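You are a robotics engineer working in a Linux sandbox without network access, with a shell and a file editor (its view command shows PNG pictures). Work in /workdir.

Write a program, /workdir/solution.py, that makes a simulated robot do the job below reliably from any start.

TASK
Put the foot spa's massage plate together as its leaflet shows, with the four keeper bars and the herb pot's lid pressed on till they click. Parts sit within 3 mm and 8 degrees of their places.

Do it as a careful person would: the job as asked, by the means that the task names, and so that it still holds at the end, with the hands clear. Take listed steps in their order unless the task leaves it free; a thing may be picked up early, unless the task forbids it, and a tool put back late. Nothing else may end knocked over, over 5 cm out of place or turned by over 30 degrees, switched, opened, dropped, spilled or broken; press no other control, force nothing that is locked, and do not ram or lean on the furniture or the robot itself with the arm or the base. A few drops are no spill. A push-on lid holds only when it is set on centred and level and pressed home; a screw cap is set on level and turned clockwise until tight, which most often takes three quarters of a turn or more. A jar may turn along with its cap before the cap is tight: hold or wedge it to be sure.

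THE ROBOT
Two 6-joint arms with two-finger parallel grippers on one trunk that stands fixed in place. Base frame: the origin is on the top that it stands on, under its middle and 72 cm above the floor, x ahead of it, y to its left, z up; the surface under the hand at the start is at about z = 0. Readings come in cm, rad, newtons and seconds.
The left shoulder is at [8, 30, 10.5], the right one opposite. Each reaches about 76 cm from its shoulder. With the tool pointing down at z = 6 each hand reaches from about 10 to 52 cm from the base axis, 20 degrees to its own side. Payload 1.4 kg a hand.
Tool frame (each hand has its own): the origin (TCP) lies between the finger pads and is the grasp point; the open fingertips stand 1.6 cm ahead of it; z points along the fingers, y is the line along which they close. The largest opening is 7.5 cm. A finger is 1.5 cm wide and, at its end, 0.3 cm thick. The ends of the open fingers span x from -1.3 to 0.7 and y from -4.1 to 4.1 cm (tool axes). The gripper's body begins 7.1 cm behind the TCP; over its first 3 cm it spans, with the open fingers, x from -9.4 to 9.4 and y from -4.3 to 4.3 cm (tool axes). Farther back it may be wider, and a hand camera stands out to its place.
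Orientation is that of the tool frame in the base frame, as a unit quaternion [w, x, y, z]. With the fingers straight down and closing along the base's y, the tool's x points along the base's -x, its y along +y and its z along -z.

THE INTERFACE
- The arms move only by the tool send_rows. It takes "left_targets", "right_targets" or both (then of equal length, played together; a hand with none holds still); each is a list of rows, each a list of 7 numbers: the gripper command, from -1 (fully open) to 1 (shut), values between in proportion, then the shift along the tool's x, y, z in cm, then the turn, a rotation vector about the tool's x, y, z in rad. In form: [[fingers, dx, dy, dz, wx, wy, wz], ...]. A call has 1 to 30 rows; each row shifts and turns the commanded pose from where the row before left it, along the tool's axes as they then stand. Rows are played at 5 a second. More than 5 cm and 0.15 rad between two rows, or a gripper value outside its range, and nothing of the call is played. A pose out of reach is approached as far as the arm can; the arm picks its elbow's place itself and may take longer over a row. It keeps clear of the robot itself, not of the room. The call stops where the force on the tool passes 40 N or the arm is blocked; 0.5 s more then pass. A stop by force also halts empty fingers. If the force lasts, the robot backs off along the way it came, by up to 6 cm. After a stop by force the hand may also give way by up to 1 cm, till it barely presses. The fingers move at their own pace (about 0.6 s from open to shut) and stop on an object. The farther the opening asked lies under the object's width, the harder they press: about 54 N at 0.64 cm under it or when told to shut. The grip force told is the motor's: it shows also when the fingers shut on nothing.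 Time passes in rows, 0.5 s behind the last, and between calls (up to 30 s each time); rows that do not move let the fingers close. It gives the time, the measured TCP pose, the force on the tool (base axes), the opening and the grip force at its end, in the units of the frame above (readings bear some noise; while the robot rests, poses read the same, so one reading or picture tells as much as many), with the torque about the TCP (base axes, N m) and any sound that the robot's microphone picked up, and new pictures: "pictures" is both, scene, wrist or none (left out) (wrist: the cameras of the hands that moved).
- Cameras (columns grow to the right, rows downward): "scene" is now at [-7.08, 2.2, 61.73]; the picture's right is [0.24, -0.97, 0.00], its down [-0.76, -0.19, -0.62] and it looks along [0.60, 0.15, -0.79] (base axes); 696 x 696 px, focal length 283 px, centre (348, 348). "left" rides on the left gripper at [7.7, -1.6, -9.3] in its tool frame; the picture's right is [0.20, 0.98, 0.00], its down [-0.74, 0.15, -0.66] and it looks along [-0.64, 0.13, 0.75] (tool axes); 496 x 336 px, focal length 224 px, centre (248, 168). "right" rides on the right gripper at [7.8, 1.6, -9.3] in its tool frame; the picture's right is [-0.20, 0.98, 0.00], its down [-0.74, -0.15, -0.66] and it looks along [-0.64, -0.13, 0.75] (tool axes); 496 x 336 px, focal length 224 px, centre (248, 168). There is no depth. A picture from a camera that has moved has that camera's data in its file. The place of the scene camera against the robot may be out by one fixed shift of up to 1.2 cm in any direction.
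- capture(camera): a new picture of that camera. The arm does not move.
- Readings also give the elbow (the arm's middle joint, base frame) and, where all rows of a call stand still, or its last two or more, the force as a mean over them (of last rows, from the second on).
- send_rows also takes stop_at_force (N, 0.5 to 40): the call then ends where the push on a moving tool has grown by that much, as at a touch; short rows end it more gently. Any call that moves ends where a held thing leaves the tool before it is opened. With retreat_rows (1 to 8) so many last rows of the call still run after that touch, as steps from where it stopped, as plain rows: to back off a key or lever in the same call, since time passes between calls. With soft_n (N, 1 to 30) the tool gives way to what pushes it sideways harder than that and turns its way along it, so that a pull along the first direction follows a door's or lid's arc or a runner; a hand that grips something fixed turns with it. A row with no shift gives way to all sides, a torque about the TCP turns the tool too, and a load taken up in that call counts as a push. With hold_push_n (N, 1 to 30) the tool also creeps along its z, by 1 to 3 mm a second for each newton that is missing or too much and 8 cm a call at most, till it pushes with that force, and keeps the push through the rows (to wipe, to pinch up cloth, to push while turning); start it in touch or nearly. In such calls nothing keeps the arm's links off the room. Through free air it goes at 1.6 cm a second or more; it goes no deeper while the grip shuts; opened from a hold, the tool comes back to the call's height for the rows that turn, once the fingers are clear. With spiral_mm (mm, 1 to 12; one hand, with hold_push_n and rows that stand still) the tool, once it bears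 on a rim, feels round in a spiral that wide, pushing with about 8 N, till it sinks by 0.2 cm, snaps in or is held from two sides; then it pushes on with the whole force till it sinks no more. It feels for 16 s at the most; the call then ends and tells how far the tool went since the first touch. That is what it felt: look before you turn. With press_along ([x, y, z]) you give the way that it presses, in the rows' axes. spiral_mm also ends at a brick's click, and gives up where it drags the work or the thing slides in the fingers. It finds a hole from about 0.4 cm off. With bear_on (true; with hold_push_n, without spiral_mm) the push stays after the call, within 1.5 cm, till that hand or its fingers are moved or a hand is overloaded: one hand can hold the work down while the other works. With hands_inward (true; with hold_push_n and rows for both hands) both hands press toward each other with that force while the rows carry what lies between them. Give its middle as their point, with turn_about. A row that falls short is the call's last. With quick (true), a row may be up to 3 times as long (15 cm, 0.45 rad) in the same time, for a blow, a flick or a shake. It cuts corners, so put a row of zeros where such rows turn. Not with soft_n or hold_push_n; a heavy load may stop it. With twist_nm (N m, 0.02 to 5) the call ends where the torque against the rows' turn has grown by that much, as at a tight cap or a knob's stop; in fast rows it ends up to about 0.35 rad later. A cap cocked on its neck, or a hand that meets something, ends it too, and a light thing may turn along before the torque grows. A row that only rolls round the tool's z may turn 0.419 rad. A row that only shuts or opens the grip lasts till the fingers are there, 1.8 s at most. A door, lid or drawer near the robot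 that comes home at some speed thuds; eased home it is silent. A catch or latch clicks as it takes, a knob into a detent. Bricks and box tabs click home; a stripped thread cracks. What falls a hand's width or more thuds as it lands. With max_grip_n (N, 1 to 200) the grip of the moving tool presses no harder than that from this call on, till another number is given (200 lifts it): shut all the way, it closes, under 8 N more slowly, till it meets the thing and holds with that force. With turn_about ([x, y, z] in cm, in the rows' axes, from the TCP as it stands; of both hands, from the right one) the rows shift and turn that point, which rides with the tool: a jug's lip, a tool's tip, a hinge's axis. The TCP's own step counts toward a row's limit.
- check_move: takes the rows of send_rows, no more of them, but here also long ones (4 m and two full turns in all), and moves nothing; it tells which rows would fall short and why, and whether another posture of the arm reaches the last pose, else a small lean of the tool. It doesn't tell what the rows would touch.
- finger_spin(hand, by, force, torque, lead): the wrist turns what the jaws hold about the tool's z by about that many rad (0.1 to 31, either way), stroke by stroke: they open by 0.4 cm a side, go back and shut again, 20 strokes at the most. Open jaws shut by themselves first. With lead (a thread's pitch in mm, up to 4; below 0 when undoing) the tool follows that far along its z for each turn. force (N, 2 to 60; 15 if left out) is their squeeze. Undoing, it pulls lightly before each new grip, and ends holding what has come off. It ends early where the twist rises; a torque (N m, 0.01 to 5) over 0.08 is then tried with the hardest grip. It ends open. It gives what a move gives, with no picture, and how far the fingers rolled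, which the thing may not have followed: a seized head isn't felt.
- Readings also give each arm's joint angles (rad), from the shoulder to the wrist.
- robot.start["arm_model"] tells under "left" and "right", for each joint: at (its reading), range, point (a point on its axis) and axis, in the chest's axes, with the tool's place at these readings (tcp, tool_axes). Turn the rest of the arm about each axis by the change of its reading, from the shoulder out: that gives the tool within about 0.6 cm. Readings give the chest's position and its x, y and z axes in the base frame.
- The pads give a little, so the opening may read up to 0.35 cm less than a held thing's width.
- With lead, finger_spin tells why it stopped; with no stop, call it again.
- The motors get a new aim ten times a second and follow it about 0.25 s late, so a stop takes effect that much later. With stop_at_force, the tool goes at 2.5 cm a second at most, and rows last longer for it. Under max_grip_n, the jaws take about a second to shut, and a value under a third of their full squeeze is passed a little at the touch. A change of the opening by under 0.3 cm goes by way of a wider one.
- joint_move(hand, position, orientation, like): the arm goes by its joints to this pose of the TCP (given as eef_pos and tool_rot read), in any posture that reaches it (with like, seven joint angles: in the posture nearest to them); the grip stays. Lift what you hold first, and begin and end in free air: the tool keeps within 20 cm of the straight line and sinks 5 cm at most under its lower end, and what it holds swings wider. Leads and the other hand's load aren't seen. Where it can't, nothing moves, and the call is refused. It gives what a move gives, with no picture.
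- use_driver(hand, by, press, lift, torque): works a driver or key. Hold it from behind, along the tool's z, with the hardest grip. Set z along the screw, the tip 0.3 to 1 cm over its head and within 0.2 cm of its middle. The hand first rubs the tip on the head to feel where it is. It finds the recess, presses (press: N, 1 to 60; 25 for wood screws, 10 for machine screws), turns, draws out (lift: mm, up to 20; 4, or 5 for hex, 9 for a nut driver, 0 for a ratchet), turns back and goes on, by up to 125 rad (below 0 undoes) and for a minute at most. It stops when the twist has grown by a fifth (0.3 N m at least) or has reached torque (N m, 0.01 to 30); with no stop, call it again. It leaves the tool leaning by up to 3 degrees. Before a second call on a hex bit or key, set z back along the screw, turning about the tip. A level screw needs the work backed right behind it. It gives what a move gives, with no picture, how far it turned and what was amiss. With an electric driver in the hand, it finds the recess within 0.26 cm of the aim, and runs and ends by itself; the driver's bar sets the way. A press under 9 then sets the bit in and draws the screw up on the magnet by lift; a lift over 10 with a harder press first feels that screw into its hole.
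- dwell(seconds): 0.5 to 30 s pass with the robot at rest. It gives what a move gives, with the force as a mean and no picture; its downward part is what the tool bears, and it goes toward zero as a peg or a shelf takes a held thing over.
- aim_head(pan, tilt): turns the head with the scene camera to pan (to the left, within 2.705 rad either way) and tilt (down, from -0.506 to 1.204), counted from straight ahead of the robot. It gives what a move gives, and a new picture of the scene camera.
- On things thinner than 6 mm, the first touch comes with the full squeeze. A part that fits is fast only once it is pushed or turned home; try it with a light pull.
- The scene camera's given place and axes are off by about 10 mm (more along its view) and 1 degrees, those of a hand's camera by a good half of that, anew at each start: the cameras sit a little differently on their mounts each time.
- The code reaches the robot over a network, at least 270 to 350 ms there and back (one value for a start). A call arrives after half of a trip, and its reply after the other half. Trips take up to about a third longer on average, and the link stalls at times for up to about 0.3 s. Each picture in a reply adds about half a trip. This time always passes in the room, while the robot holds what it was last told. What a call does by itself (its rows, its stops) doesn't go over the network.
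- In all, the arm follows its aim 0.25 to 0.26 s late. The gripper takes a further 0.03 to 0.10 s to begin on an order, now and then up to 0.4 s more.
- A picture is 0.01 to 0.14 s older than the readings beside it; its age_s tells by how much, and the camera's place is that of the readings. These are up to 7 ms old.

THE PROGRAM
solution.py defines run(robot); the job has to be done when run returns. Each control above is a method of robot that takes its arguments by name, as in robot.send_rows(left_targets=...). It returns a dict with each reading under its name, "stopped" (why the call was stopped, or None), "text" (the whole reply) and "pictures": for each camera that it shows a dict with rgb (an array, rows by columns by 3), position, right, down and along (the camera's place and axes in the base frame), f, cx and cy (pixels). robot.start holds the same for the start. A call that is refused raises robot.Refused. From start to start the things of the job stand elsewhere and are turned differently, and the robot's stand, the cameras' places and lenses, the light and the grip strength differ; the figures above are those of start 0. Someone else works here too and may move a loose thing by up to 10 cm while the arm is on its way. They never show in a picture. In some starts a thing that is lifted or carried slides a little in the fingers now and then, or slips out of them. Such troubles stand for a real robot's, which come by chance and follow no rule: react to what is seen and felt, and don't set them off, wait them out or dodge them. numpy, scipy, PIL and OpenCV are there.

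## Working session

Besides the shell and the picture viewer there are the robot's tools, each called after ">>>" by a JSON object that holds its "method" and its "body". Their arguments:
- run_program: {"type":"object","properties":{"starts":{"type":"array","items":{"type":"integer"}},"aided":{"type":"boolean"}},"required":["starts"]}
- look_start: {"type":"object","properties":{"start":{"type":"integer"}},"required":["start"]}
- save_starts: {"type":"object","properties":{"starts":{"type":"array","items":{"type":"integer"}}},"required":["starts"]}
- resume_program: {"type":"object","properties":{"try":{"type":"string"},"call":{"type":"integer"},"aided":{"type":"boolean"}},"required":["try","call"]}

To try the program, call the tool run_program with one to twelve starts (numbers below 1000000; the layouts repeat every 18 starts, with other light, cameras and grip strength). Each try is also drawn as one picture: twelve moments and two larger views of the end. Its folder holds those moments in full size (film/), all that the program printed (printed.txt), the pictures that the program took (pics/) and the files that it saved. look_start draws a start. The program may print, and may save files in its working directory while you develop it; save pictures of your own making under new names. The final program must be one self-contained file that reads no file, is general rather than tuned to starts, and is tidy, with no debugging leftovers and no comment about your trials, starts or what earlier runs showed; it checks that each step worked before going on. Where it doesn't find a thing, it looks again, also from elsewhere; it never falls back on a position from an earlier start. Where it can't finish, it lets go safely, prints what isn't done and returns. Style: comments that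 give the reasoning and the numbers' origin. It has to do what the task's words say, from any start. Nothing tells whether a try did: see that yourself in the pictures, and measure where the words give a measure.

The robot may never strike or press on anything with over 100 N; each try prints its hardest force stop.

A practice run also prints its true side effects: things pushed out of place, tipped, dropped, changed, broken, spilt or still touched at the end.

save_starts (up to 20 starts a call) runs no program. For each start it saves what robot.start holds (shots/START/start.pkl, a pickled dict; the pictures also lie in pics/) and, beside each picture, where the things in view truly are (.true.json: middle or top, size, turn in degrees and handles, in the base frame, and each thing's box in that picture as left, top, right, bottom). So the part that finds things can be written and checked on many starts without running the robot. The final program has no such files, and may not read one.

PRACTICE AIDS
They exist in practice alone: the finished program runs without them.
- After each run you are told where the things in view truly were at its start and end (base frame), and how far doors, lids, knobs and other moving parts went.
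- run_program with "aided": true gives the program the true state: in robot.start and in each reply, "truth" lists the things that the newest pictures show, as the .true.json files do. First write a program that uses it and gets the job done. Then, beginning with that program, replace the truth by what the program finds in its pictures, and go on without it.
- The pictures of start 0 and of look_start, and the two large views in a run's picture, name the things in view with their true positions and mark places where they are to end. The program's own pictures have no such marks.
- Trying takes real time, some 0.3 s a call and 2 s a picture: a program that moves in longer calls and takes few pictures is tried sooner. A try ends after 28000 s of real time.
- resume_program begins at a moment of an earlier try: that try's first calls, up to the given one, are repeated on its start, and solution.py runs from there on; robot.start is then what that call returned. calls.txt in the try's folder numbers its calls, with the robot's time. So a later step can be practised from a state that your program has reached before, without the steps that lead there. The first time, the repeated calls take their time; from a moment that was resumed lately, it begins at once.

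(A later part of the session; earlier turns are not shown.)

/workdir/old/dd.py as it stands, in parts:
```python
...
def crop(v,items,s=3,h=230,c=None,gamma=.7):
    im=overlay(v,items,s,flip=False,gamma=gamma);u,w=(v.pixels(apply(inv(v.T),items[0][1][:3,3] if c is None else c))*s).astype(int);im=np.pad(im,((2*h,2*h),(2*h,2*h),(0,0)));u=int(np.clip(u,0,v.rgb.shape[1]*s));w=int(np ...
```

View /workdir/v/f222.png

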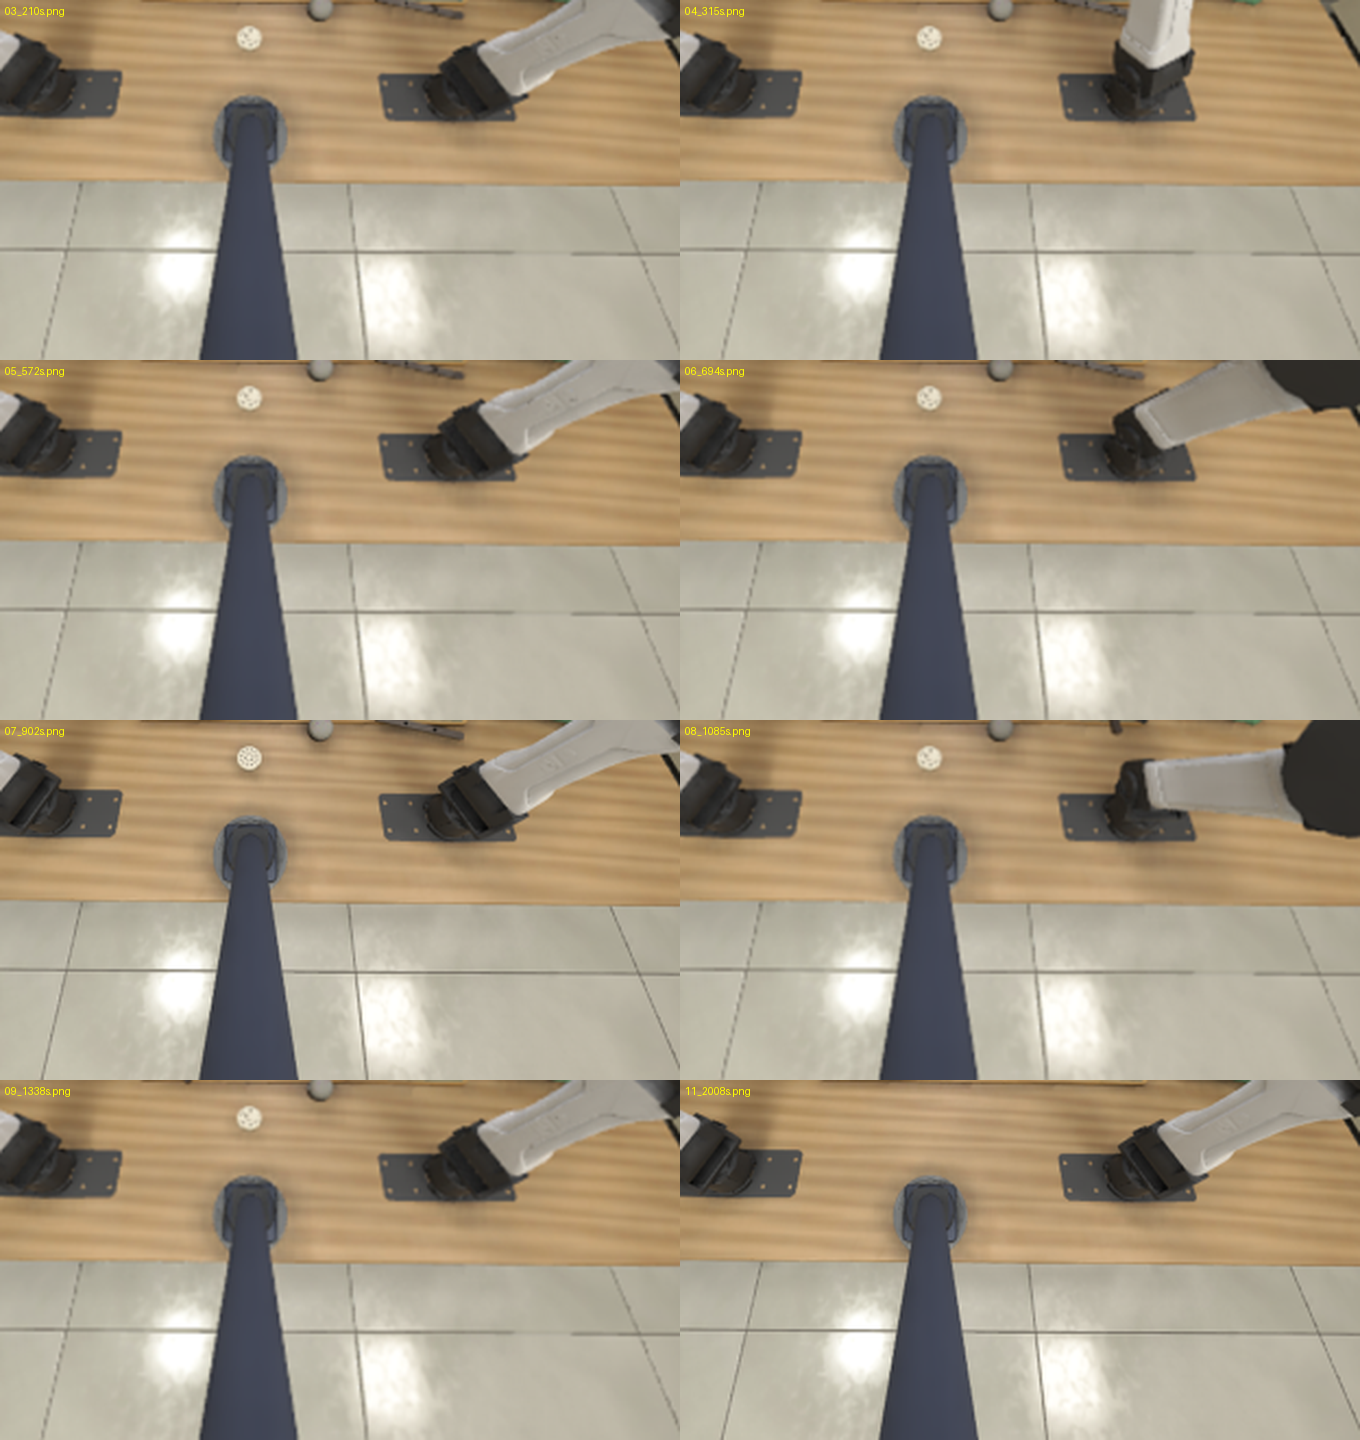

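```bash
cd /workdir; python3 - <<'E'
from PIL import Image, ImageDraw
import glob
d='runs/026_start222/'
fs=[d+'pics/%s_scene.png'%n for n in ('003','130','224','271','413','464')]
out=Image.new('RGB',(1400,1140))
for k,f in enumerate(fs):
    im=Image.open(f).convert('RGB').crop((250,255,530,407)).resize((700,380),Image.LANCZOS)
    ImageDraw.Draw(im).text((5,5),f.split('/')[-1],fill=(255,255,0))
    out.paste(im,((k%2)*700,(k//2)*380))
out.save('v/f222b.png')
E
grep -n "class Job" solution.py; sed -n '/    def work/,$p' solution.py | head -150
```

```text
1618:class Job:
    def work(self):
        self.begin()
        self.survey()
        upset, most, idle = False, 0, 0
        while idle < PATIENCE:
            try:
                if upset:
                    self.recover()
                    upset = False
                elif self.step():
                    idle += 0.5
                else:
                    return
            except self.setbacks as trouble:
                print("trouble:", trouble)
                upset, idle = True, idle + 1
            if len(self.bench.filled()) > most:
                most, idle = len(self.bench.filled()), 0
                for arm in self.arms:
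                    arm.failures = []

    def finish(self):
        """Leaves nothing in the fingers and the hands clear of everything."""
        arm = self.busy
        if arm and arm.load:
            # Straight down, till the part rests on whatever lies below.
            T = self.bench.rested(arm.load.kind, arm.tool @ arm.hold) @ inv(arm.hold)
            try:
                arm.play(arm.line((T, 0.3)), stop_at_force=12)
            except Trouble:
                pass
            self.let_go(arm)
        self.make_way(None)

    def report(self):
        if not self.bench:
            print("not done: nothing was fitted")
            return
        left = [f"{len(self.bench.free(kind))} x {kind.name}" for kind in STEPS if self.bench.free(kind)]
        left += ["pressing home a part that came loose"] * (self.unclicked() > 0)
        print("not done: " + ", ".join(left) if left else "done: all parts are in place; the bars and the lid clicked")


def run(robot):
    job = Job(robot)
    for stage in (job.work, job.finish):
        try:
            stage()
        except job.setbacks as trouble:
            print("trouble:", trouble)
    job.report()
```

View /workdir/v/f222b.png

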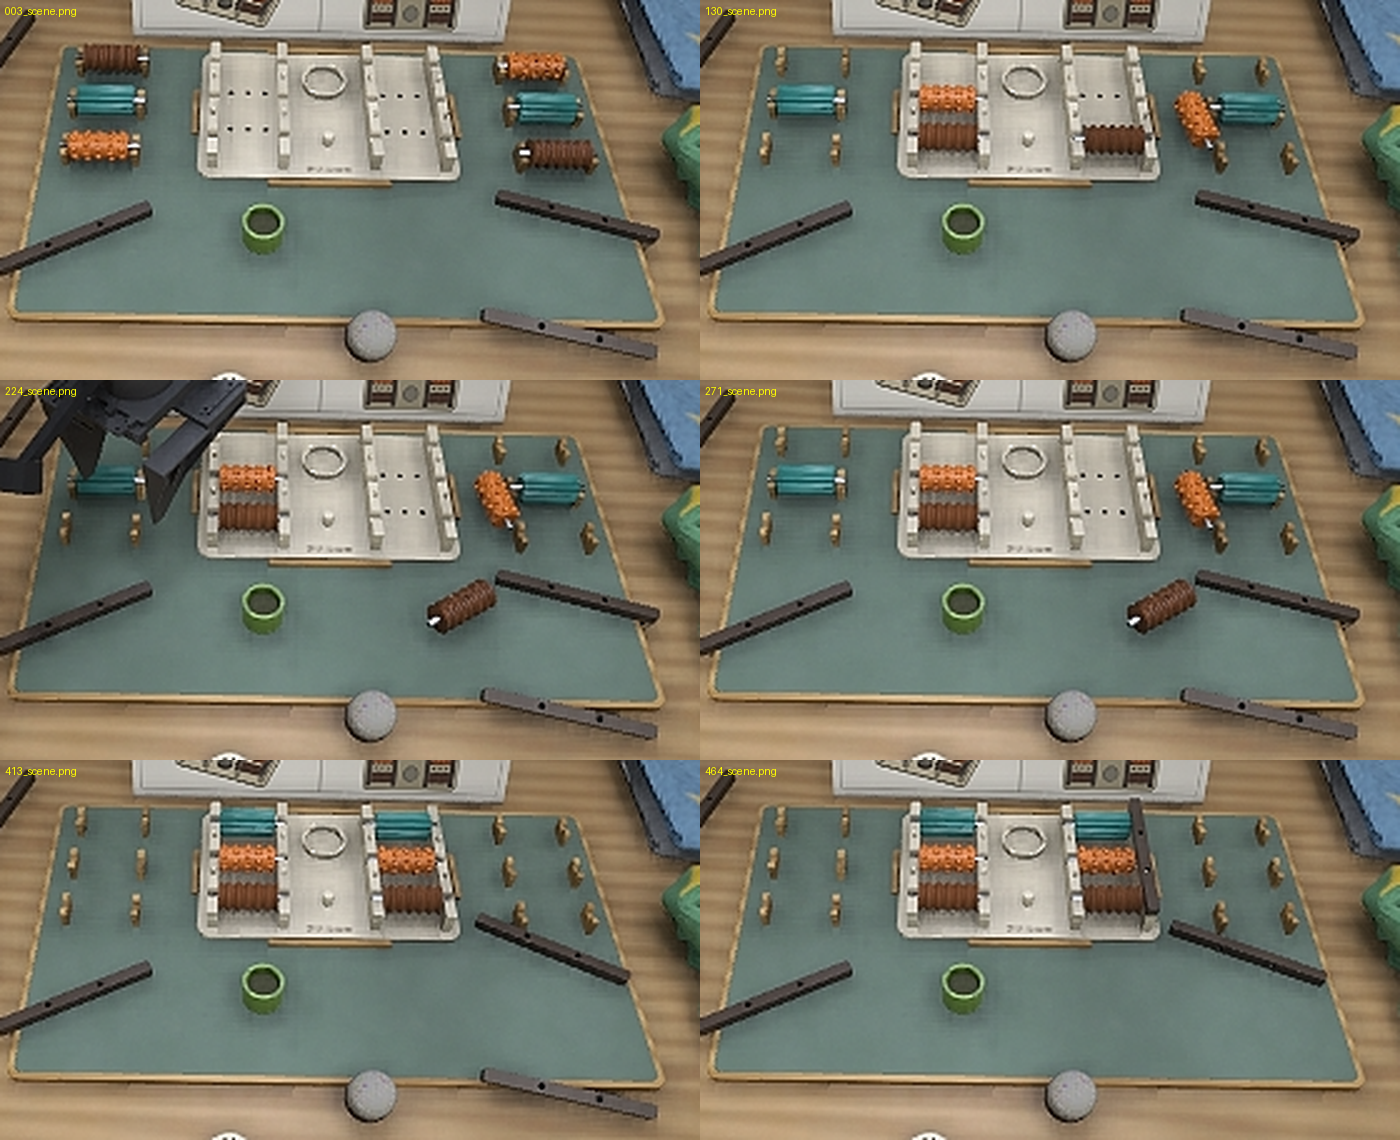

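```bash
cd /workdir; ls runs/026_start222/pics | grep png | tr '\n' ' '; echo; sed -n '1618,1900p' solution.py
```

```text
000_left.png 000_right.png 000_scene.png 002_scene.png 003_scene.png 008_right.png 011_right.png 014_right.png 018_right.png 027_right.png 029_right.png 038_right.png 046_left.png 049_left.png 052_left.png 055_left.png 066_left.png 071_left.png 081_left.png 084_left.png 094_left.png 098_left.png 109_left.png 115_right.png 130_scene.png 132_right.png 134_right.png 138_right.png 147_right.png 156_right.png 159_right.png 167_right.png 169_right.png 171_right.png 173_right.png 176_right.png 181_right.png 192_right.png 198_right.png 205_right.png 213_right.png 216_right.png 218_right.png 220_right.png 224_scene.png 227_scene.png 230_right.png 234_left.png 237_left.png 242_right.png 246_right.png 250_left.png 255_right.png 259_left.png 262_left.png 267_right.png 271_scene.png 274_right.png 284_right.png 288_right.png 298_right.png 302_right.png 310_right.png 320_right.png 330_right.png 334_right.png 342_right.png 345_right.png 355_right.png 358_right.png 368_right.png 373_left.png 381_left.png 386_left.png 396_left.png 401_right.png 413_scene.png 415_right.png 417_right.png 420_right.png 422_right.png 425_right.png 434_right.png 437_right.png 444_right.png 453_right.png 464_scene.png 467_right.png 474_right.png 481_right.png 489_right.png 492_right.png 499_right.png 508_left.png 519_left.png 524_left.png 538_left.png 547_left.png 552_left.png 564_left.png 569_left.png 582_left.png 587_left.png 599_left.png 610_right.png 613_right.png 617_left.png 627_left.png 640_right.png 649_right.png 658_right.png 662_right.png 671_right.png 675_right.png 684_right.png 687_right.png 698_right.png 701_right.png 714_right.png 722_right.png 725_right.png 728_left.png 740_right.png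 747_right.png 754_right.png 757_right.png 764_right.png 774_left.png 783_left.png 796_right.png 805_right.png 809_right.png 820_right.png 828_right.png 831_right.png 840_right.png 843_right.png 846_right.png 855_right.png 858_right.png 864_right.png 867_right.png 875_right.png 878_right.png 
class Job:
    def __init__(self, robot):
        self.robot = robot
        self.setbacks = (Trouble, robot.Refused, ValueError)     # numpy raises the last on a degenerate fit
        self.arms = [Arm(robot, side) for side in ("left", "right")]
        self.busy = None                 # the arm that is over the table
        self.bench = self.scene = self.white = None
        self.hidden = None               # which of the PLACES the last survey could not see

    # ---- Getting about.

    def make_way(self, arm):
        """Only one arm works at a time; the other one waits beside the table."""
        if self.busy not in (None, arm):
            self.go(self.busy, self.busy.park)
        self.busy = arm

    def go(self, arm, T):
        self.make_way(arm)
        arm.travel(T, self.bench.ground + self.bench.blocks(), self.bench.clutter)

    def viewpoint(self, arm, target, roll, distance):
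        """Takes the hand to where it points at the target, rolled by about that much, if it can."""
        poses = np.array([arm.leaning(target, pitch * DEG, (roll + more) * DEG) @ pose(-EZ * distance)
                          for pitch in range(-20, 50, 8) for more in (0, -20, 20)])
        cost = awkwardness(arm, poses, [OPEN], self.bench.clutter, self.bench.blocks())
        if np.isfinite(cost.min()):
            arm.opening = OPEN
            self.go(arm, poses[cost.argmin()])
        return np.isfinite(cost.min())

    # ---- Finding things.

    def begin(self):
        """Swings both arms aside and finds the plate; the head looks again from other angles if need be."""
        rows = {}
        for arm in self.arms:
            rows.update(arm.rows(list(arm.body.forward(np.linspace(arm.q, arm.body.inverse(arm.park), 21)))[1:]))
        reply = self.robot.send_rows(**rows)
        for arm in self.arms:
            arm.read(reply)
            arm.aim = arm.reading if reply["stopped"] or "out of reach" in reply["text"] else arm.park
        for pan, tilt in ((0, 1), (0.3, 0.9), (-0.3, 0.9), (0, 0.7), (0, 1.2)):
            view = View(self.robot.aim_head(pan=pan, tilt=tilt)["pictures"]["scene"])
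            plate = find_plate(view)
            if plate is not None:
                self.bench, self.scene, self.white = Bench(plate), view.T, white_of(view, plate)
                return
        raise Trouble("the massage plate was not found")

    def glance(self):
        """Adds the parts that the scene camera shows past the arms; gives which of the PLACES it cannot see."""
        blocks = list(FEET)
        for arm in self.arms:
            joints = [arm.body.base[:3, 3] * [1, 1, 0], *arm.body.joints(arm.q)]
            blocks += [(pose((a + b) / 2, turn_between(EZ, b - a)), (half, half, 0, norm(b - a) / 2 + 1))
                       for a, b, half in zip(joints, joints[1:], (3, 1.8, 3, 3))]
            blocks += moved(arm.tool, [box_block((-10, 11), (-6, 6), (-17, 2))])
        view = View(self.robot.capture(camera="scene")["pictures"]["scene"], self.scene)
        self.bench.spot(view, self.white, blocks)
        return ~in_sight(view, screen_of(blocks), PLACES, 2.5)

    def survey(self):
        """Finds all loose parts anew with the scene camera."""
        self.make_way(None)
        self.bench.loose = []
        self.hidden = self.glance()

    def calibrate(self, arm):
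        """Looks at the plate with the wrist in different postures, which shows the joints' errors."""
        for roll, y in ((0, 0), (65, 5), (-65, -5), (30, -3), (-30, 3), (0, 0)):
            if len(arm.body.sightings) < 3 and self.viewpoint(arm, apply(self.bench.plate, (0, y, WALL)), roll, 10):
                self.bench.look(arm)
        if len(arm.body.sightings) < 2:
            raise Trouble(f"the {arm.side} camera does not find the plate")

    def lookouts(self, arm):
        """Tool poses high over the table, each with the PLACES that the hand's camera sees from there."""
        bench, view = self.bench, arm.view(self.robot.start["pictures"][arm.side], OPEN)
        foot, screen = arm.body.base[:3, 3] * [1, 1, 0], screen_of(bench.blocks())
        poses = np.array([arm.leaning(foot + rot(EZ * bearing * DEG) @ (reach, 0, 19), pitch * DEG, roll * DEG)
                          for reach in (16, 25, 34, 43) for bearing in range(-100, 101, 25)
                          for pitch in (-30, -5, 20) for roll in (-70, 0, 70)])
        for T in poses[awkwardness(arm, poses, [OPEN], bench.clutter, bench.blocks()) < 7]:
            view.T = T @ arm.mount
            yield arm, T, in_sight(view, screen, PLACES, 1.5)

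    def searching(self):
        """Looks for parts from one place after another, first where the survey could not see."""
        bench, hidden = self.bench, self.hidden
        for arm in self.arms:            # what lies under a waiting arm shows when that is swung inward
            self.go(arm, arm.leaning((34, 0.3 * arm.body.base[1, 3], 14), 5 * DEG, 0))
            hidden = hidden & self.glance()
            yield
        lookouts = [lookout for arm in self.arms for lookout in self.lookouts(arm)]
        reach = np.min([norm((PLACES - arm.body.base[:3, 3])[:, :2], axis=1) for arm in self.arms], axis=0)
        chance = np.where(hidden, 1, np.where(self.hidden, 0.3, 0.05)) * (reach < 66) * bench.on_table(PLACES)
        for _ in range(10):
            arm, T, seen = max(lookouts, key=lambda lookout: chance[lookout[2]].sum())
            chance[seen] *= 0.2
            self.calibrate(arm)
            self.make_way(arm)
            arm.opening = OPEN
            if arm.is_allowed(T, T, bench.ground + bench.blocks(), bench.clutter):
                self.go(arm, T)
                bench.spot(bench.look(arm), arm.white, ROBOT, 0.35)
                yield

    def search(self, kind):
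        bench = self.bench
        if not any(part.kind is kind for _ in self.searching() for part in bench.loose):
            bench.misses = [(other, place) for other, place in bench.misses if other is not kind]
            raise Trouble(f"no {kind.name} was found")

    # ---- Planning.

    def putting(self, arm, kind, grips, but=None):
        """For each grip, the cost of bringing a part so held to each free seat."""
        bench = self.bench
        costs = np.array([best_grips(arm, kind, seat.T, grips, LEAVE_GAP, bench.ground, bench.blocks(but))[0]
                          for seat in bench.free(kind)])
        along = grips[:, 0] @ np.r_[TIPS, 1]
        # Held beyond its holes, a bar would tip as it is pressed on.  Held at the hole on the
        # camera's side, it hides the other one behind the fingers.
        return np.where(np.abs(along) > 3.5, np.inf, costs + 3 * (along * grips[:, 0, 0] > 1))

    def onward(self, part):
        """For each arm and grip, the least cost of seating or rolling the part; and the most that is worth paying."""
        bench, kind = self.bench, part.kind
        if part.upright:
            costs = {arm: self.putting(arm, kind, kind.grips, part).min(axis=0) for arm in self.arms}
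        else:
            poses = bench.brinks(part)[:, None] @ kind.grips
            costs = {arm: awkwardness(arm, poses, [kind.width + ROLL_GAP], bench.ground, bench.blocks(part)).min(axis=0)
                     for arm in self.arms}
        best = min(cost.min() for cost in costs.values())
        if not np.isfinite(best):
            raise Trouble(f"no hand can go on with the {kind.name}")
        return costs, best + DETOUR

    def plan(self, part, arms, near=None):
        """The best (cost, arm, tool pose, gap of the fingers) for taking the part, with an eye to what follows."""
        bench, kind = self.bench, part.kind
        onward, limit = self.onward(part)
        # Each way is: its extra cost, the part's pose as the fingers take it, their gap, and the ground.
        ways = [(0, part.T, TAKE_GAP, bench.ground), (4, part.T, LEAVE_GAP, bench.ground)]
        if kind is BAR:                  # fingers that come down on a bar aslant turn it square as they shut
            ways += [(3, part.T @ turns(0, lean * DEG), TAKE_GAP, bench.ground) for lean in (-22, 22)]
        if bench.is_beside(part):        # close along the board, it can be had with one finger down on the mat
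            ways.append((DETOUR, part.T, TAKE_GAP, bench.ground[:1]))
        best = (np.inf, None, None, None)
        for (extra, T, gap, ground), arm in itertools.product(ways, arms):
            later = extra + 0.8 * kind.shallowness + (arm is not self.busy) + np.minimum(onward[arm], limit)
            if later.min() < best[0]:
                cost, poses = best_grips(arm, kind, T, kind.grips, gap, ground, bench.blocks(part), near)
                if (cost + later).min() < best[0]:
                    best = ((cost + later).min(), arm, poses[(cost + later).argmin()], gap)
        return best

    def allowed_plan(self, part, arms, near=None):
        """The best arm and tool pose that the robot's guard lets pass; the arm's opening is set for it."""
        bench = self.bench
        for _ in range(12):
            _, arm, T, gap = self.plan(part, arms, near)
            if arm is None:
                break
            self.make_way(arm)
            arm.opening = part.kind.width + gap
            if arm.is_allowed(shifted(T, way_out(T) * STANDOFF), T, bench.ground + bench.blocks(), bench.clutter):
                return arm, T
            arm.failures.append(T)
        return None, None

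    # ---- Handling.

    def approach(self, part):
        """Brings a hand over the part and finds it exactly; gives the arm and the pose for gripping.

        Gives None where there is no grip, or where several have failed.
        """
        failures = np.array([T for arm in self.arms for T in arm.failures]).reshape(-1, 4, 4)
        if len(failures) and (clearance(failures, np.zeros((1, 4)), [(part.T, part.kind.size)]) < 2).sum() > 3:
            return None, None
        arm, T = self.allowed_plan(part, self.arms)
        for _ in range(5):
            if arm is None:
                break
            if len(arm.body.sightings) < 2:
                self.calibrate(arm)
                arm, T = self.allowed_plan(part, self.arms)
                continue
            arm.opening = OPEN
            self.go(arm, shifted(T, way_out(T) * STANDOFF))
            if not self.bench.sight(arm, part, self.bench.look(arm)):
                self.bench.forget(part)
                arm.failures.append(T)
                raise Trouble(f"the {part.kind.name} is not where it was seen")
            before, looked = T, arm
            arm, T = self.allowed_plan(part, [arm], arm.tool)
            if arm is None:
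                arm, T = self.allowed_plan(part, self.arms)
            # The look holds good only for about the same posture of the arm.
            if arm is looked and norm(twist_between(before, T) / np.repeat([4, 0.6], 3)) < 1:
                return arm, T
        return None, None

    def take(self, arm, part, T):
        bench, kind, out = self.bench, part.kind, way_out(T)
        arm.failures.append(T)           # till it has proved good
        arm.settle(shifted(T, out * 2 * kind.height), 0.15)
        arm.glide((shifted(T, -0.05 * EZ), 0.3))
        if clearance(T[None], arm.balls(), bench.ground)[0] < 0:
            # The finger on the mat slides off its edge, drops in behind the bar and pushes that clear.
            away = max(T[:3, 1], -T[:3, 1], key=lambda way: bench.outside(T[:3, 3] + way))
            T = shifted(T, 1.6 * away * [1, 1, 0])
            arm.glide((T, 0.15))
        arm.sink(T)
        if arm.tool[2, 3] - T[2, 3] > 0.4:
            raise Trouble(f"the fingers met something beside the {kind.name}")
        arm.set_fingers(0)
        if abs(arm.width - kind.width) > 0.4:
            bench.forget(part)
            raise Trouble(f"the fingers missed the {kind.name}")
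        arm.failures.pop()
        bench.loose.remove(part)
        # The shut fingers centre the part and square it to their faces.
        hold = inv(arm.tool) @ part.T
        axis = hold[:3, 2 if kind.round else 0]
        square = turn_between(axis, axis * [1, 0, 1])
        if kind is BAR:
            side = square @ hold[:3, 1]
            square = turn_between(side, EY * np.sign(side[1])) @ square
        arm.load, arm.hold = part, pose(hold[:3, 3] * [1, 0, 1], square @ hold[:3, :3])
        arm.glide((shifted(T, EZ * 2), 0.5), (shifted(T, EZ * STANDOFF), 1.3))

    def present(self, arm, seat, first_hold):
        """Lines the held part up just above its seat; gives the tool's pose for the seat, or None."""
        bench, kind = self.bench, seat.kind
        hover = EZ * (kind.entry + 0.5)
        planned, low = None, False
        for _ in range(7):
            # A part that has shifted much in the fingers calls for another posture, and another look.
            if planned is None or norm(twist_between(planned, arm.hold) / np.repeat([0.5, 0.12], 3)) > 1:
                cost, (T,) = best_grips(arm, kind, seat.T, inv(arm.hold)[None], LEAVE_GAP, bench.ground, bench.blocks())
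                if not np.isfinite(cost[0]):
                    return None
                self.go(arm, shifted(T, hover + 1.7 * EZ))
                planned, low = arm.hold, False
            else:
                arm.settle(shifted(T, hover), 0.1)
                low = True
            view, before = bench.look(arm), arm.hold
            if not bench.find_in_hand(arm, view, first_hold):
                return None
            T = kind.like(seat.T, arm.tool @ arm.hold) @ inv(arm.hold)
            if low and norm(twist_between(before, arm.hold) / np.repeat([0.2, 0.05], 3)) < 1:
                if not arm.is_at(shifted(T, hover), 0.06):
                    arm.settle(shifted(T, hover), 0.06)
                return T
        return None

    @staticmethod
    def lower(arm, kind, T):
        """Lowers the held part into its seat; tells whether it got there, and clicked if it should.

        The arm is soft, about 14 N for each cm that its aim lies too deep, so the aim sets the push:
        4 N for a part that just drops in, and up to 22 N for one that has to click.
        """
        snaps = arm.snaps
        depths = (0.3, 0.6, 0.9, 1.2, 1.6) if kind.clicks else (0.25, 0.55)
        for level in [kind.entry - 0.9] * (kind.entry > 1.5) + [-depth for depth in depths]:
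            arm.glide((shifted(T, EZ * level), 0.25))
            height = arm.tool[2, 3] - T[2, 3]
            if arm.snaps > snaps or not kind.clicks and level < 0 and height < 0.25:
                return True
            if height > max(level, 0) + 0.55 and not -0.5 < level < 0:
                break
        return False

    def let_go(self, arm):
        """Eases the push, opens the fingers and draws them out; gives the part's pose."""
        T, kind = arm.tool, arm.load.kind
        arm.load = None
```

```bash
cd /workdir; sed -n '1900,2126p' solution.py
```

```text
        arm.load = None
        arm.glide((T, 0.3))
        arm.set_fingers(arm.width + LEAVE_GAP + 0.1)
        arm.glide((shifted(T, way_out(T) * (kind.height + 1.2)), 0.5), (shifted(T, way_out(T) * STANDOFF), 1))
        arm.opening = OPEN
        return T @ arm.hold

    def seat(self, arm):
        """Puts the held part in a free seat; tells whether it has let go of it there."""
        bench, part, first_hold = self.bench, arm.load, arm.hold
        kind = part.kind
        cost = self.putting(arm, kind, inv(arm.hold)[None])[:, 0]
        if cost.min() > self.onward(part)[1] + 2:
            return False
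        seat, silent = bench.free(kind)[cost.argmin()], 0
        for _ in range(3):
            T = self.present(arm, seat, first_hold)
            if T is None:
                break
            home, down = self.lower(arm, kind, T), arm.tool[2, 3] - T[2, 3] < 0.15
            # A lid that is down but has not clicked will lie level once it is free, and is pressed then.
            if home or down and kind is LID:
                part.T, seat.balks = self.let_go(arm), False
                seat.filled = kind.clicks or bench.shows_seated(arm, bench.look(arm), seat, part.T)
                if not seat.filled:
                    bench.loose.append(part)
                return True
            silent += down
            print(f"the {kind.name} did not go in; lifting it for another try")
            arm.failures.append(T)
            bench.doubt(seat.T[:3, 3])
            arm.glide((shifted(T, EZ * (kind.entry + 2.2)), 0.5))
        if kind is BAR and silent == 3:  # on its back it goes over the pegs, but cannot click
            part.upright, part.on_back = False, True
        return False

    def put(self, arm, T, rest):
        """Brings the held part down on the mat, where it will come to rest in that pose."""
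        self.go(arm, shifted(T, 3 * EZ))
        self.bench.look(arm)
        arm.settle(shifted(T, 0.8 * EZ), 0.3)
        arm.glide((shifted(T, -0.2 * EZ), 0.25))
        arm.load.T = rest
        self.bench.loose.append(arm.load)

    def roll(self, arm):
        """Lays the held bar on its next face; tells whether the grip allows that.

        The gripped end stands out over the board's edge, which leaves room for the lower finger.
        """
        bench, part = self.bench, arm.load
        brinks = bench.brinks(part)
        cost = awkwardness(arm, brinks @ inv(arm.hold), [BAR.width + ROLL_GAP], bench.ground, bench.blocks())
        if not np.isfinite(cost.min()):
            return False
        brink = brinks[cost.argmin()]
        self.put(arm, brink @ inv(arm.hold), bench.settled(brink))
        arm.load, part.upright, part.on_back = None, True, False
        arm.set_fingers(BAR.width + ROLL_GAP)
        # Drawn out upward, the lower finger would tip the bar back.
        T = shifted(arm.tool, -2 * unit(arm.tool[:3, 2] * [1, 1, 0]))
        arm.glide((T, 0.4), (shifted(T, way_out(T) * STANDOFF), 1))
        return True

    def set_down(self, arm):
        """Puts the held part on the mat where it can best be taken again."""
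        bench, part = self.bench, arm.load
        kind, blocks = part.kind, bench.blocks()
        stages = bench.stages(part)
        # A part that sits too askew in the fingers is put down leaning, and drops level.
        for pitch in (0, -14, 14, -28, 28):
            poses = stages[:, None] @ kind.spins[:None if kind.round else 1] @ inv(turns(1, pitch * DEG) @ arm.hold)
            heights = (poses @ arm.hold)[..., 2, :]
            poses[..., 2, 3] += MAT - heights[..., 3] - (heights[..., :3] @ kind.balls[:, :3].T).min(axis=-1)
            cost = awkwardness(arm, poses, [kind.width + LEAVE_GAP], bench.ground, blocks)
            if np.isfinite(cost.min()):
                break
        else:
            raise Trouble(f"there is no place to put the {kind.name} down")
        poses, cost = poses[np.arange(len(cost)), cost.argmin(axis=1)], cost.min(axis=1)
        onward = self.onward(part)[0]
        choice = [i for i in np.argsort(cost)[:40:2] if np.isfinite(cost[i])]
        later = [min((best_grips(other, kind, stages[i], kind.grips, TAKE_GAP, bench.ground, blocks)[0]
                      + onward[other]).min() for other in self.arms) for i in choice]
        best = choice[np.argmin(cost[choice] + np.minimum(later, 99))]
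        self.put(arm, poses[best], stages[best])
        self.let_go(arm)

    def hover(self, part, but):
        """Looks at a part from above; gives the arm, and the pose in which its shut fingertips would
        touch the part's top where that was expected.  Gives None if it is not seen from two sides."""
        bench = self.bench
        poses = shifted(FINGERTIP, part.T[:3, 3] + EZ * part.kind.height)
        for _ in range(2):
            costs = {arm: awkwardness(arm, poses, [0], bench.ground, bench.blocks(but)) for arm in self.arms}
            arm = min(costs, key=lambda arm: costs[arm].min() + (arm is not self.busy))
            if np.isfinite(costs[arm].min()):
                T = poses[costs[arm].argmin()]
                self.calibrate(arm)
                arm.opening = OPEN
                self.go(arm, shifted(T, STANDOFF * EZ))
                if bench.sight(arm, part, bench.look(arm)):
                    return arm, T
                poses = poses[poses[:, :3, 1] @ T[:3, 1] < np.cos(40 * DEG)]
        return None, None

    def inspect(self, seat):
        """Finds out from close by whether a seat holds its part; if so, gives what `hover` gives."""
        bench, part = self.bench, Part(seat.kind, seat.T)
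        arm, T = self.hover(part, seat)
        # A part that has yet to click may stand a little high and aslant.
        there = norm(part.T[:2, 3] - seat.T[:2, 3]) < 0.4 if seat.kind.clicks else bench.is_on(seat, part.T)
        seat.doubted, seat.filled = False, bool(arm and there and not seat.balks)
        if arm:
            bench.loose = [other for other in bench.loose
                           if other.kind is not part.kind or norm((other.T - part.T)[:2, 3]) > 2.5]
            if not seat.filled:
                bench.loose.append(part)
        return (arm, T) if seat.filled else (None, None)

    def press(self, seat):
        """Presses on a seated part with the shut fingertips, if it is still there."""
        arm, T = self.inspect(seat)
        if arm:
            arm.set_fingers(0)
            arm.settle(shifted(T, EZ), 0.1)
            self.lower(arm, seat.kind, T)
            arm.glide((shifted(T, STANDOFF * EZ), 0.7))

    def drag(self, part):
        """Draws a part that cannot be gripped toward the open, by pressing on its top with about 7 N."""
        bench, kind, expected = self.bench, part.kind, part.T
        arm, T = self.hover(part, part)
        if arm is None:
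            bench.forget(part)
            raise Trouble(f"no hand can get at the {kind.name}")
        T = shifted(T, part.T[:3, 3] - expected[:3, 3])
        along = part.T[:3, 2 if kind.lies else 0]
        steps = 2.5 * turns(2, np.arctan2(along[1], along[0]) + np.arange(8) * np.pi / 4)[:, :3, 0]
        step = max(steps, key=lambda step: clearance(shifted([part.T] * 4, np.outer((0.2, 0.4, 0.7, 1), step)),
                                                     kind.balls, bench.blocks(part)).sum())
        arm.set_fingers(0)
        arm.settle(shifted(T, EZ), 0.2)
        pressed = shifted(T, -0.5 * EZ)
        arm.glide((pressed, 0.25), (shifted(pressed, step), 0.25), (shifted(T, step + STANDOFF * EZ), 0.7))
        part.T = shifted(part.T, 0.7 * step)     # it slides all the way, or rolls half of it
        for arm in self.arms:
            arm.failures = []

    # ---- The whole.

    def unclicked(self):
        """How many of the seated parts that clicked have been heard to come off again."""
        return sum(seat.kind.clicks for seat in self.bench.filled()) - sum(arm.snaps - arm.pops for arm in self.arms)

    def secure(self):
        """Presses the parts that should have clicked, the nearest to the hand first, till all have."""
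        place = (self.busy or self.arms[0]).tool[:3, 3]
        seats = [seat for seat in self.bench.filled() if seat.kind.clicks]
        seats.sort(key=lambda seat: norm(seat.T[:3, 3] - place))
        for seat in seats:
            if self.unclicked() > 0:
                self.press(seat)
        if self.unclicked() > 0:         # the likeliest one is to be taken off and put on anew
            seats[0].filled, seats[0].balks = False, True
            self.bench.loose.append(Part(seats[0].kind, seats[0].T))

    def fit_one(self, kind):
        """Takes one part of this kind a step further: into its seat, or to a better place."""
        bench = self.bench
        bench.loose = [part for part in bench.loose if bench.free(part.kind)]    # the others were misread
        if not any(part.kind is kind for part in bench.loose):
            self.search(kind)
        parts = [part for part in bench.loose if part.kind is kind]
        # Where none of them can be gripped, another part that lies in the way is moved.
        parts += [other for other in bench.loose if other.kind is not kind
                  and clearance(other.T[None], other.kind.balls, [(part.T, kind.size) for part in parts])[0] < 1.5]
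        # Whatever has fallen on the plate is cleared first.
        parts = [part for part in bench.loose if bench.on_plate(part.T[:3, 3])] or parts
        part = min(parts, key=lambda part: self.plan(part, self.arms)[0] + 99 * (part.kind is not kind))
        arm, T = self.approach(part)
        if arm is None:
            return self.drag(part)
        for seat in bench.seats:         # it may have fallen into its seat
            if seat.kind is part.kind and not seat.balks and bench.is_on(seat, part.T):
                seat.filled = True
                bench.loose.remove(part)
                return
        self.take(arm, part, T)
        if part.kind is not kind or not (self.seat(arm) if part.upright else self.roll(arm)):
            self.set_down(arm)

    def recover(self):
        """Frees the hand, and finds out anew where everything lies."""
        arm, bench = self.busy, self.bench
        known = list(bench.loose)
        if arm:
            bench.doubt(arm.tool[:3, 3])
            if arm.load and arm.width < arm.load.kind.width - 0.5:
                fallen, arm.load = arm.load, None
                known.append(Part(fallen.kind, bench.rested(fallen.kind, arm.tool @ arm.hold)))
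            if not arm.load:
                arm.set_fingers(arm.width + LEAVE_GAP)
            arm.glide((shifted(arm.tool, EZ * np.clip(9 - arm.tool[2, 3], 1, STANDOFF)), 0.6))
            if arm.load:
                self.set_down(arm)
        self.survey()
        # Pale parts do not stand out on the plate: they are looked for where they were last.
        for part in known:
            if bench.missing(part.kind) > 0 and all(norm((part.T - other.T)[:3, 3]) > 2.5 for other in bench.loose):
                bench.loose.append(part)

    def step(self):
        """Does what is due next; tells whether there was anything."""
        bench = self.bench
        if any(seat.doubted for seat in bench.seats):
            for seat in bench.seats:
                if seat.doubted:
                    self.inspect(seat)
        elif self.unclicked() > 0:
            self.secure()
        elif bench.due():
            self.fit_one(bench.due())
        else:
            return False
        return True
```

```bash
cd /workdir; python3 - <<'E'
from PIL import Image, ImageDraw
d='runs/026_start222/pics/'
ns=['038_right','115_right','132_right','134_right','138_right','147_right','156_right','159_right','167_right','169_right','171_right','173_right']
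out=Image.new('RGB',(496*3,336*4))
for k,n in enumerate(ns):
    im=Image.open(d+n+'.png').convert('RGB')
    ImageDraw.Draw(im).text((5,5),n,fill=(255,255,0))
    out.paste(im,((k%3)*496,(k//3)*336))
out.save('v/f222c.png')
ns=['176_right','181_right','192_right','198_right','205_right','213_right','216_right','218_right','220_right']
out=Image.new('RGB',(496*3,336*3))
for k,n in enumerate(ns):
    im=Image.open(d+n+'.png').convert('RGB')
    ImageDraw.Draw(im).text((5,5),n,fill=(255,255,0))
    out.paste(im,((k%3)*496,(k//3)*336))
out.save('v/f222d.png')
E
grep -n "^class \|^def \|    def " solution.py | sed -n '1,200p' | awk -F: '$1>700 && $1<1620' | tr '\n' ';'
```

```text
702:    def doubt(self, q):;707:    def learn(self, q, T, covariance):;732:def box_block(xs, ys, zs):;737:def drum_block(middle, radius, top):;741:def moved(T, blocks):;774:def clearance(poses, balls, blocks):;787:def beyond(u, v):;792:def off_board(x, y):;798:def hand_balls(opening):;818:class Kind:;826:    def __init__(self, name, shape, size, width, entry, spins, grips, rest=np.eye(3), clicks=False):;837:    def like(self, T, other):;845:def grips_at(points, pinch=TIPS, R=DOWN):;851:def spins_about_z(count):;855:def roller(colour, *outline):;894:class Trouble(Exception):;898:def way_out(T):;904:class Arm:;905:    def __init__(self, robot, side):;919:    def read(self, reply):;928:    def find_mount(self, view):;935:    def tool(self):;938:    def leaning(self, place, pitch, roll):;943:    def rows(self, aims):;948:    def play(self, aims, **options):;966:    def view(self, picture, opening):;969:    def look(self):;974:    def set_fingers(self, opening):;978:    def aim_for(self, T):;981:    def line(self, *legs):;991:    def glide(self, *legs):;995:    def is_at(self, T, within):;1000:    def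 settle(self, T, within):;1014:    def sink(self, T):;1020:    def balls(self):;1027:    def leeway(self, q, blocks):;1036:    def sweep(self, stops):;1048:    def route(self, T, blocks, clutter):;1075:    def travel(self, T, blocks, clutter):;1080:    def is_allowed(self, standoff, T, blocks, clutter):;1100:def awkwardness(arm, poses, openings, ground, blocks, near=None):;1136:def best_grips(arm, kind, T, grips, gap, ground, blocks, near=None):;1172:def from_above(view, height):;1176:def stencil_axes(reach, yaw):;1182:def filtered(image, stencil):;1186:def find_plate(view):;1212:def white_of(view, plate):;1220:def tints(top, white):;1230:def blobs(tint, plain, kind, count):;1258:class Part:;1259:    def __init__(self, kind, T):;1265:class Seat:;1266:    def __init__(self, kind, T):;1272:def level_pose(kind, place, yaw):;1277:def screen_of(blocks):;1284:def in_sight(view, screen, points, margin=0.8):;1291:class Bench:;1292:    def __init__(self, plate):;1299:    def things(self, but=None):;1303:    def blocks(self, but=None):;1306:    def filled(self):;1309:    def free(self, kind):;1312:    def due(self):;1316:    def missing(self, kind):;1319:    def forget(self, part):;1324:    def doubt(self, place):;1331:    def on_plate(self, points):;1335:    def on_table(self, points):;1339:    def outside(self, points):;1343:    def rested(self, kind, T):;1348:    def settled(self, T):;1358:    def is_beside(self, part):;1364:    def spot(self, view, white, blocks, least=0.27):;1394:    def look(self, arm):;1411:    def fix(self, arm, view, model):;1431:    def ways_to_lie(self, kind, T):;1441:        def leaned(axis, tilt):;1467:    def fit_near(self, view, kind, shape, near):;1498:    def sight(self, arm, part, view):;1523:    def is_real(self, arm, view, kind, fit):;1535:    def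 shows_top(view, T):;1553:    def find_in_hand(arm, view, first_hold):;1576:    def is_on(seat, T):;1582:    def shows_seated(self, arm, view, seat, T):;1591:    def stages(self, part):;1596:    def brinks(self, part):;1601:    def free_places(self, part, xs, yaws):;1618:class Job:;1619:    def __init__(self, robot):;
```

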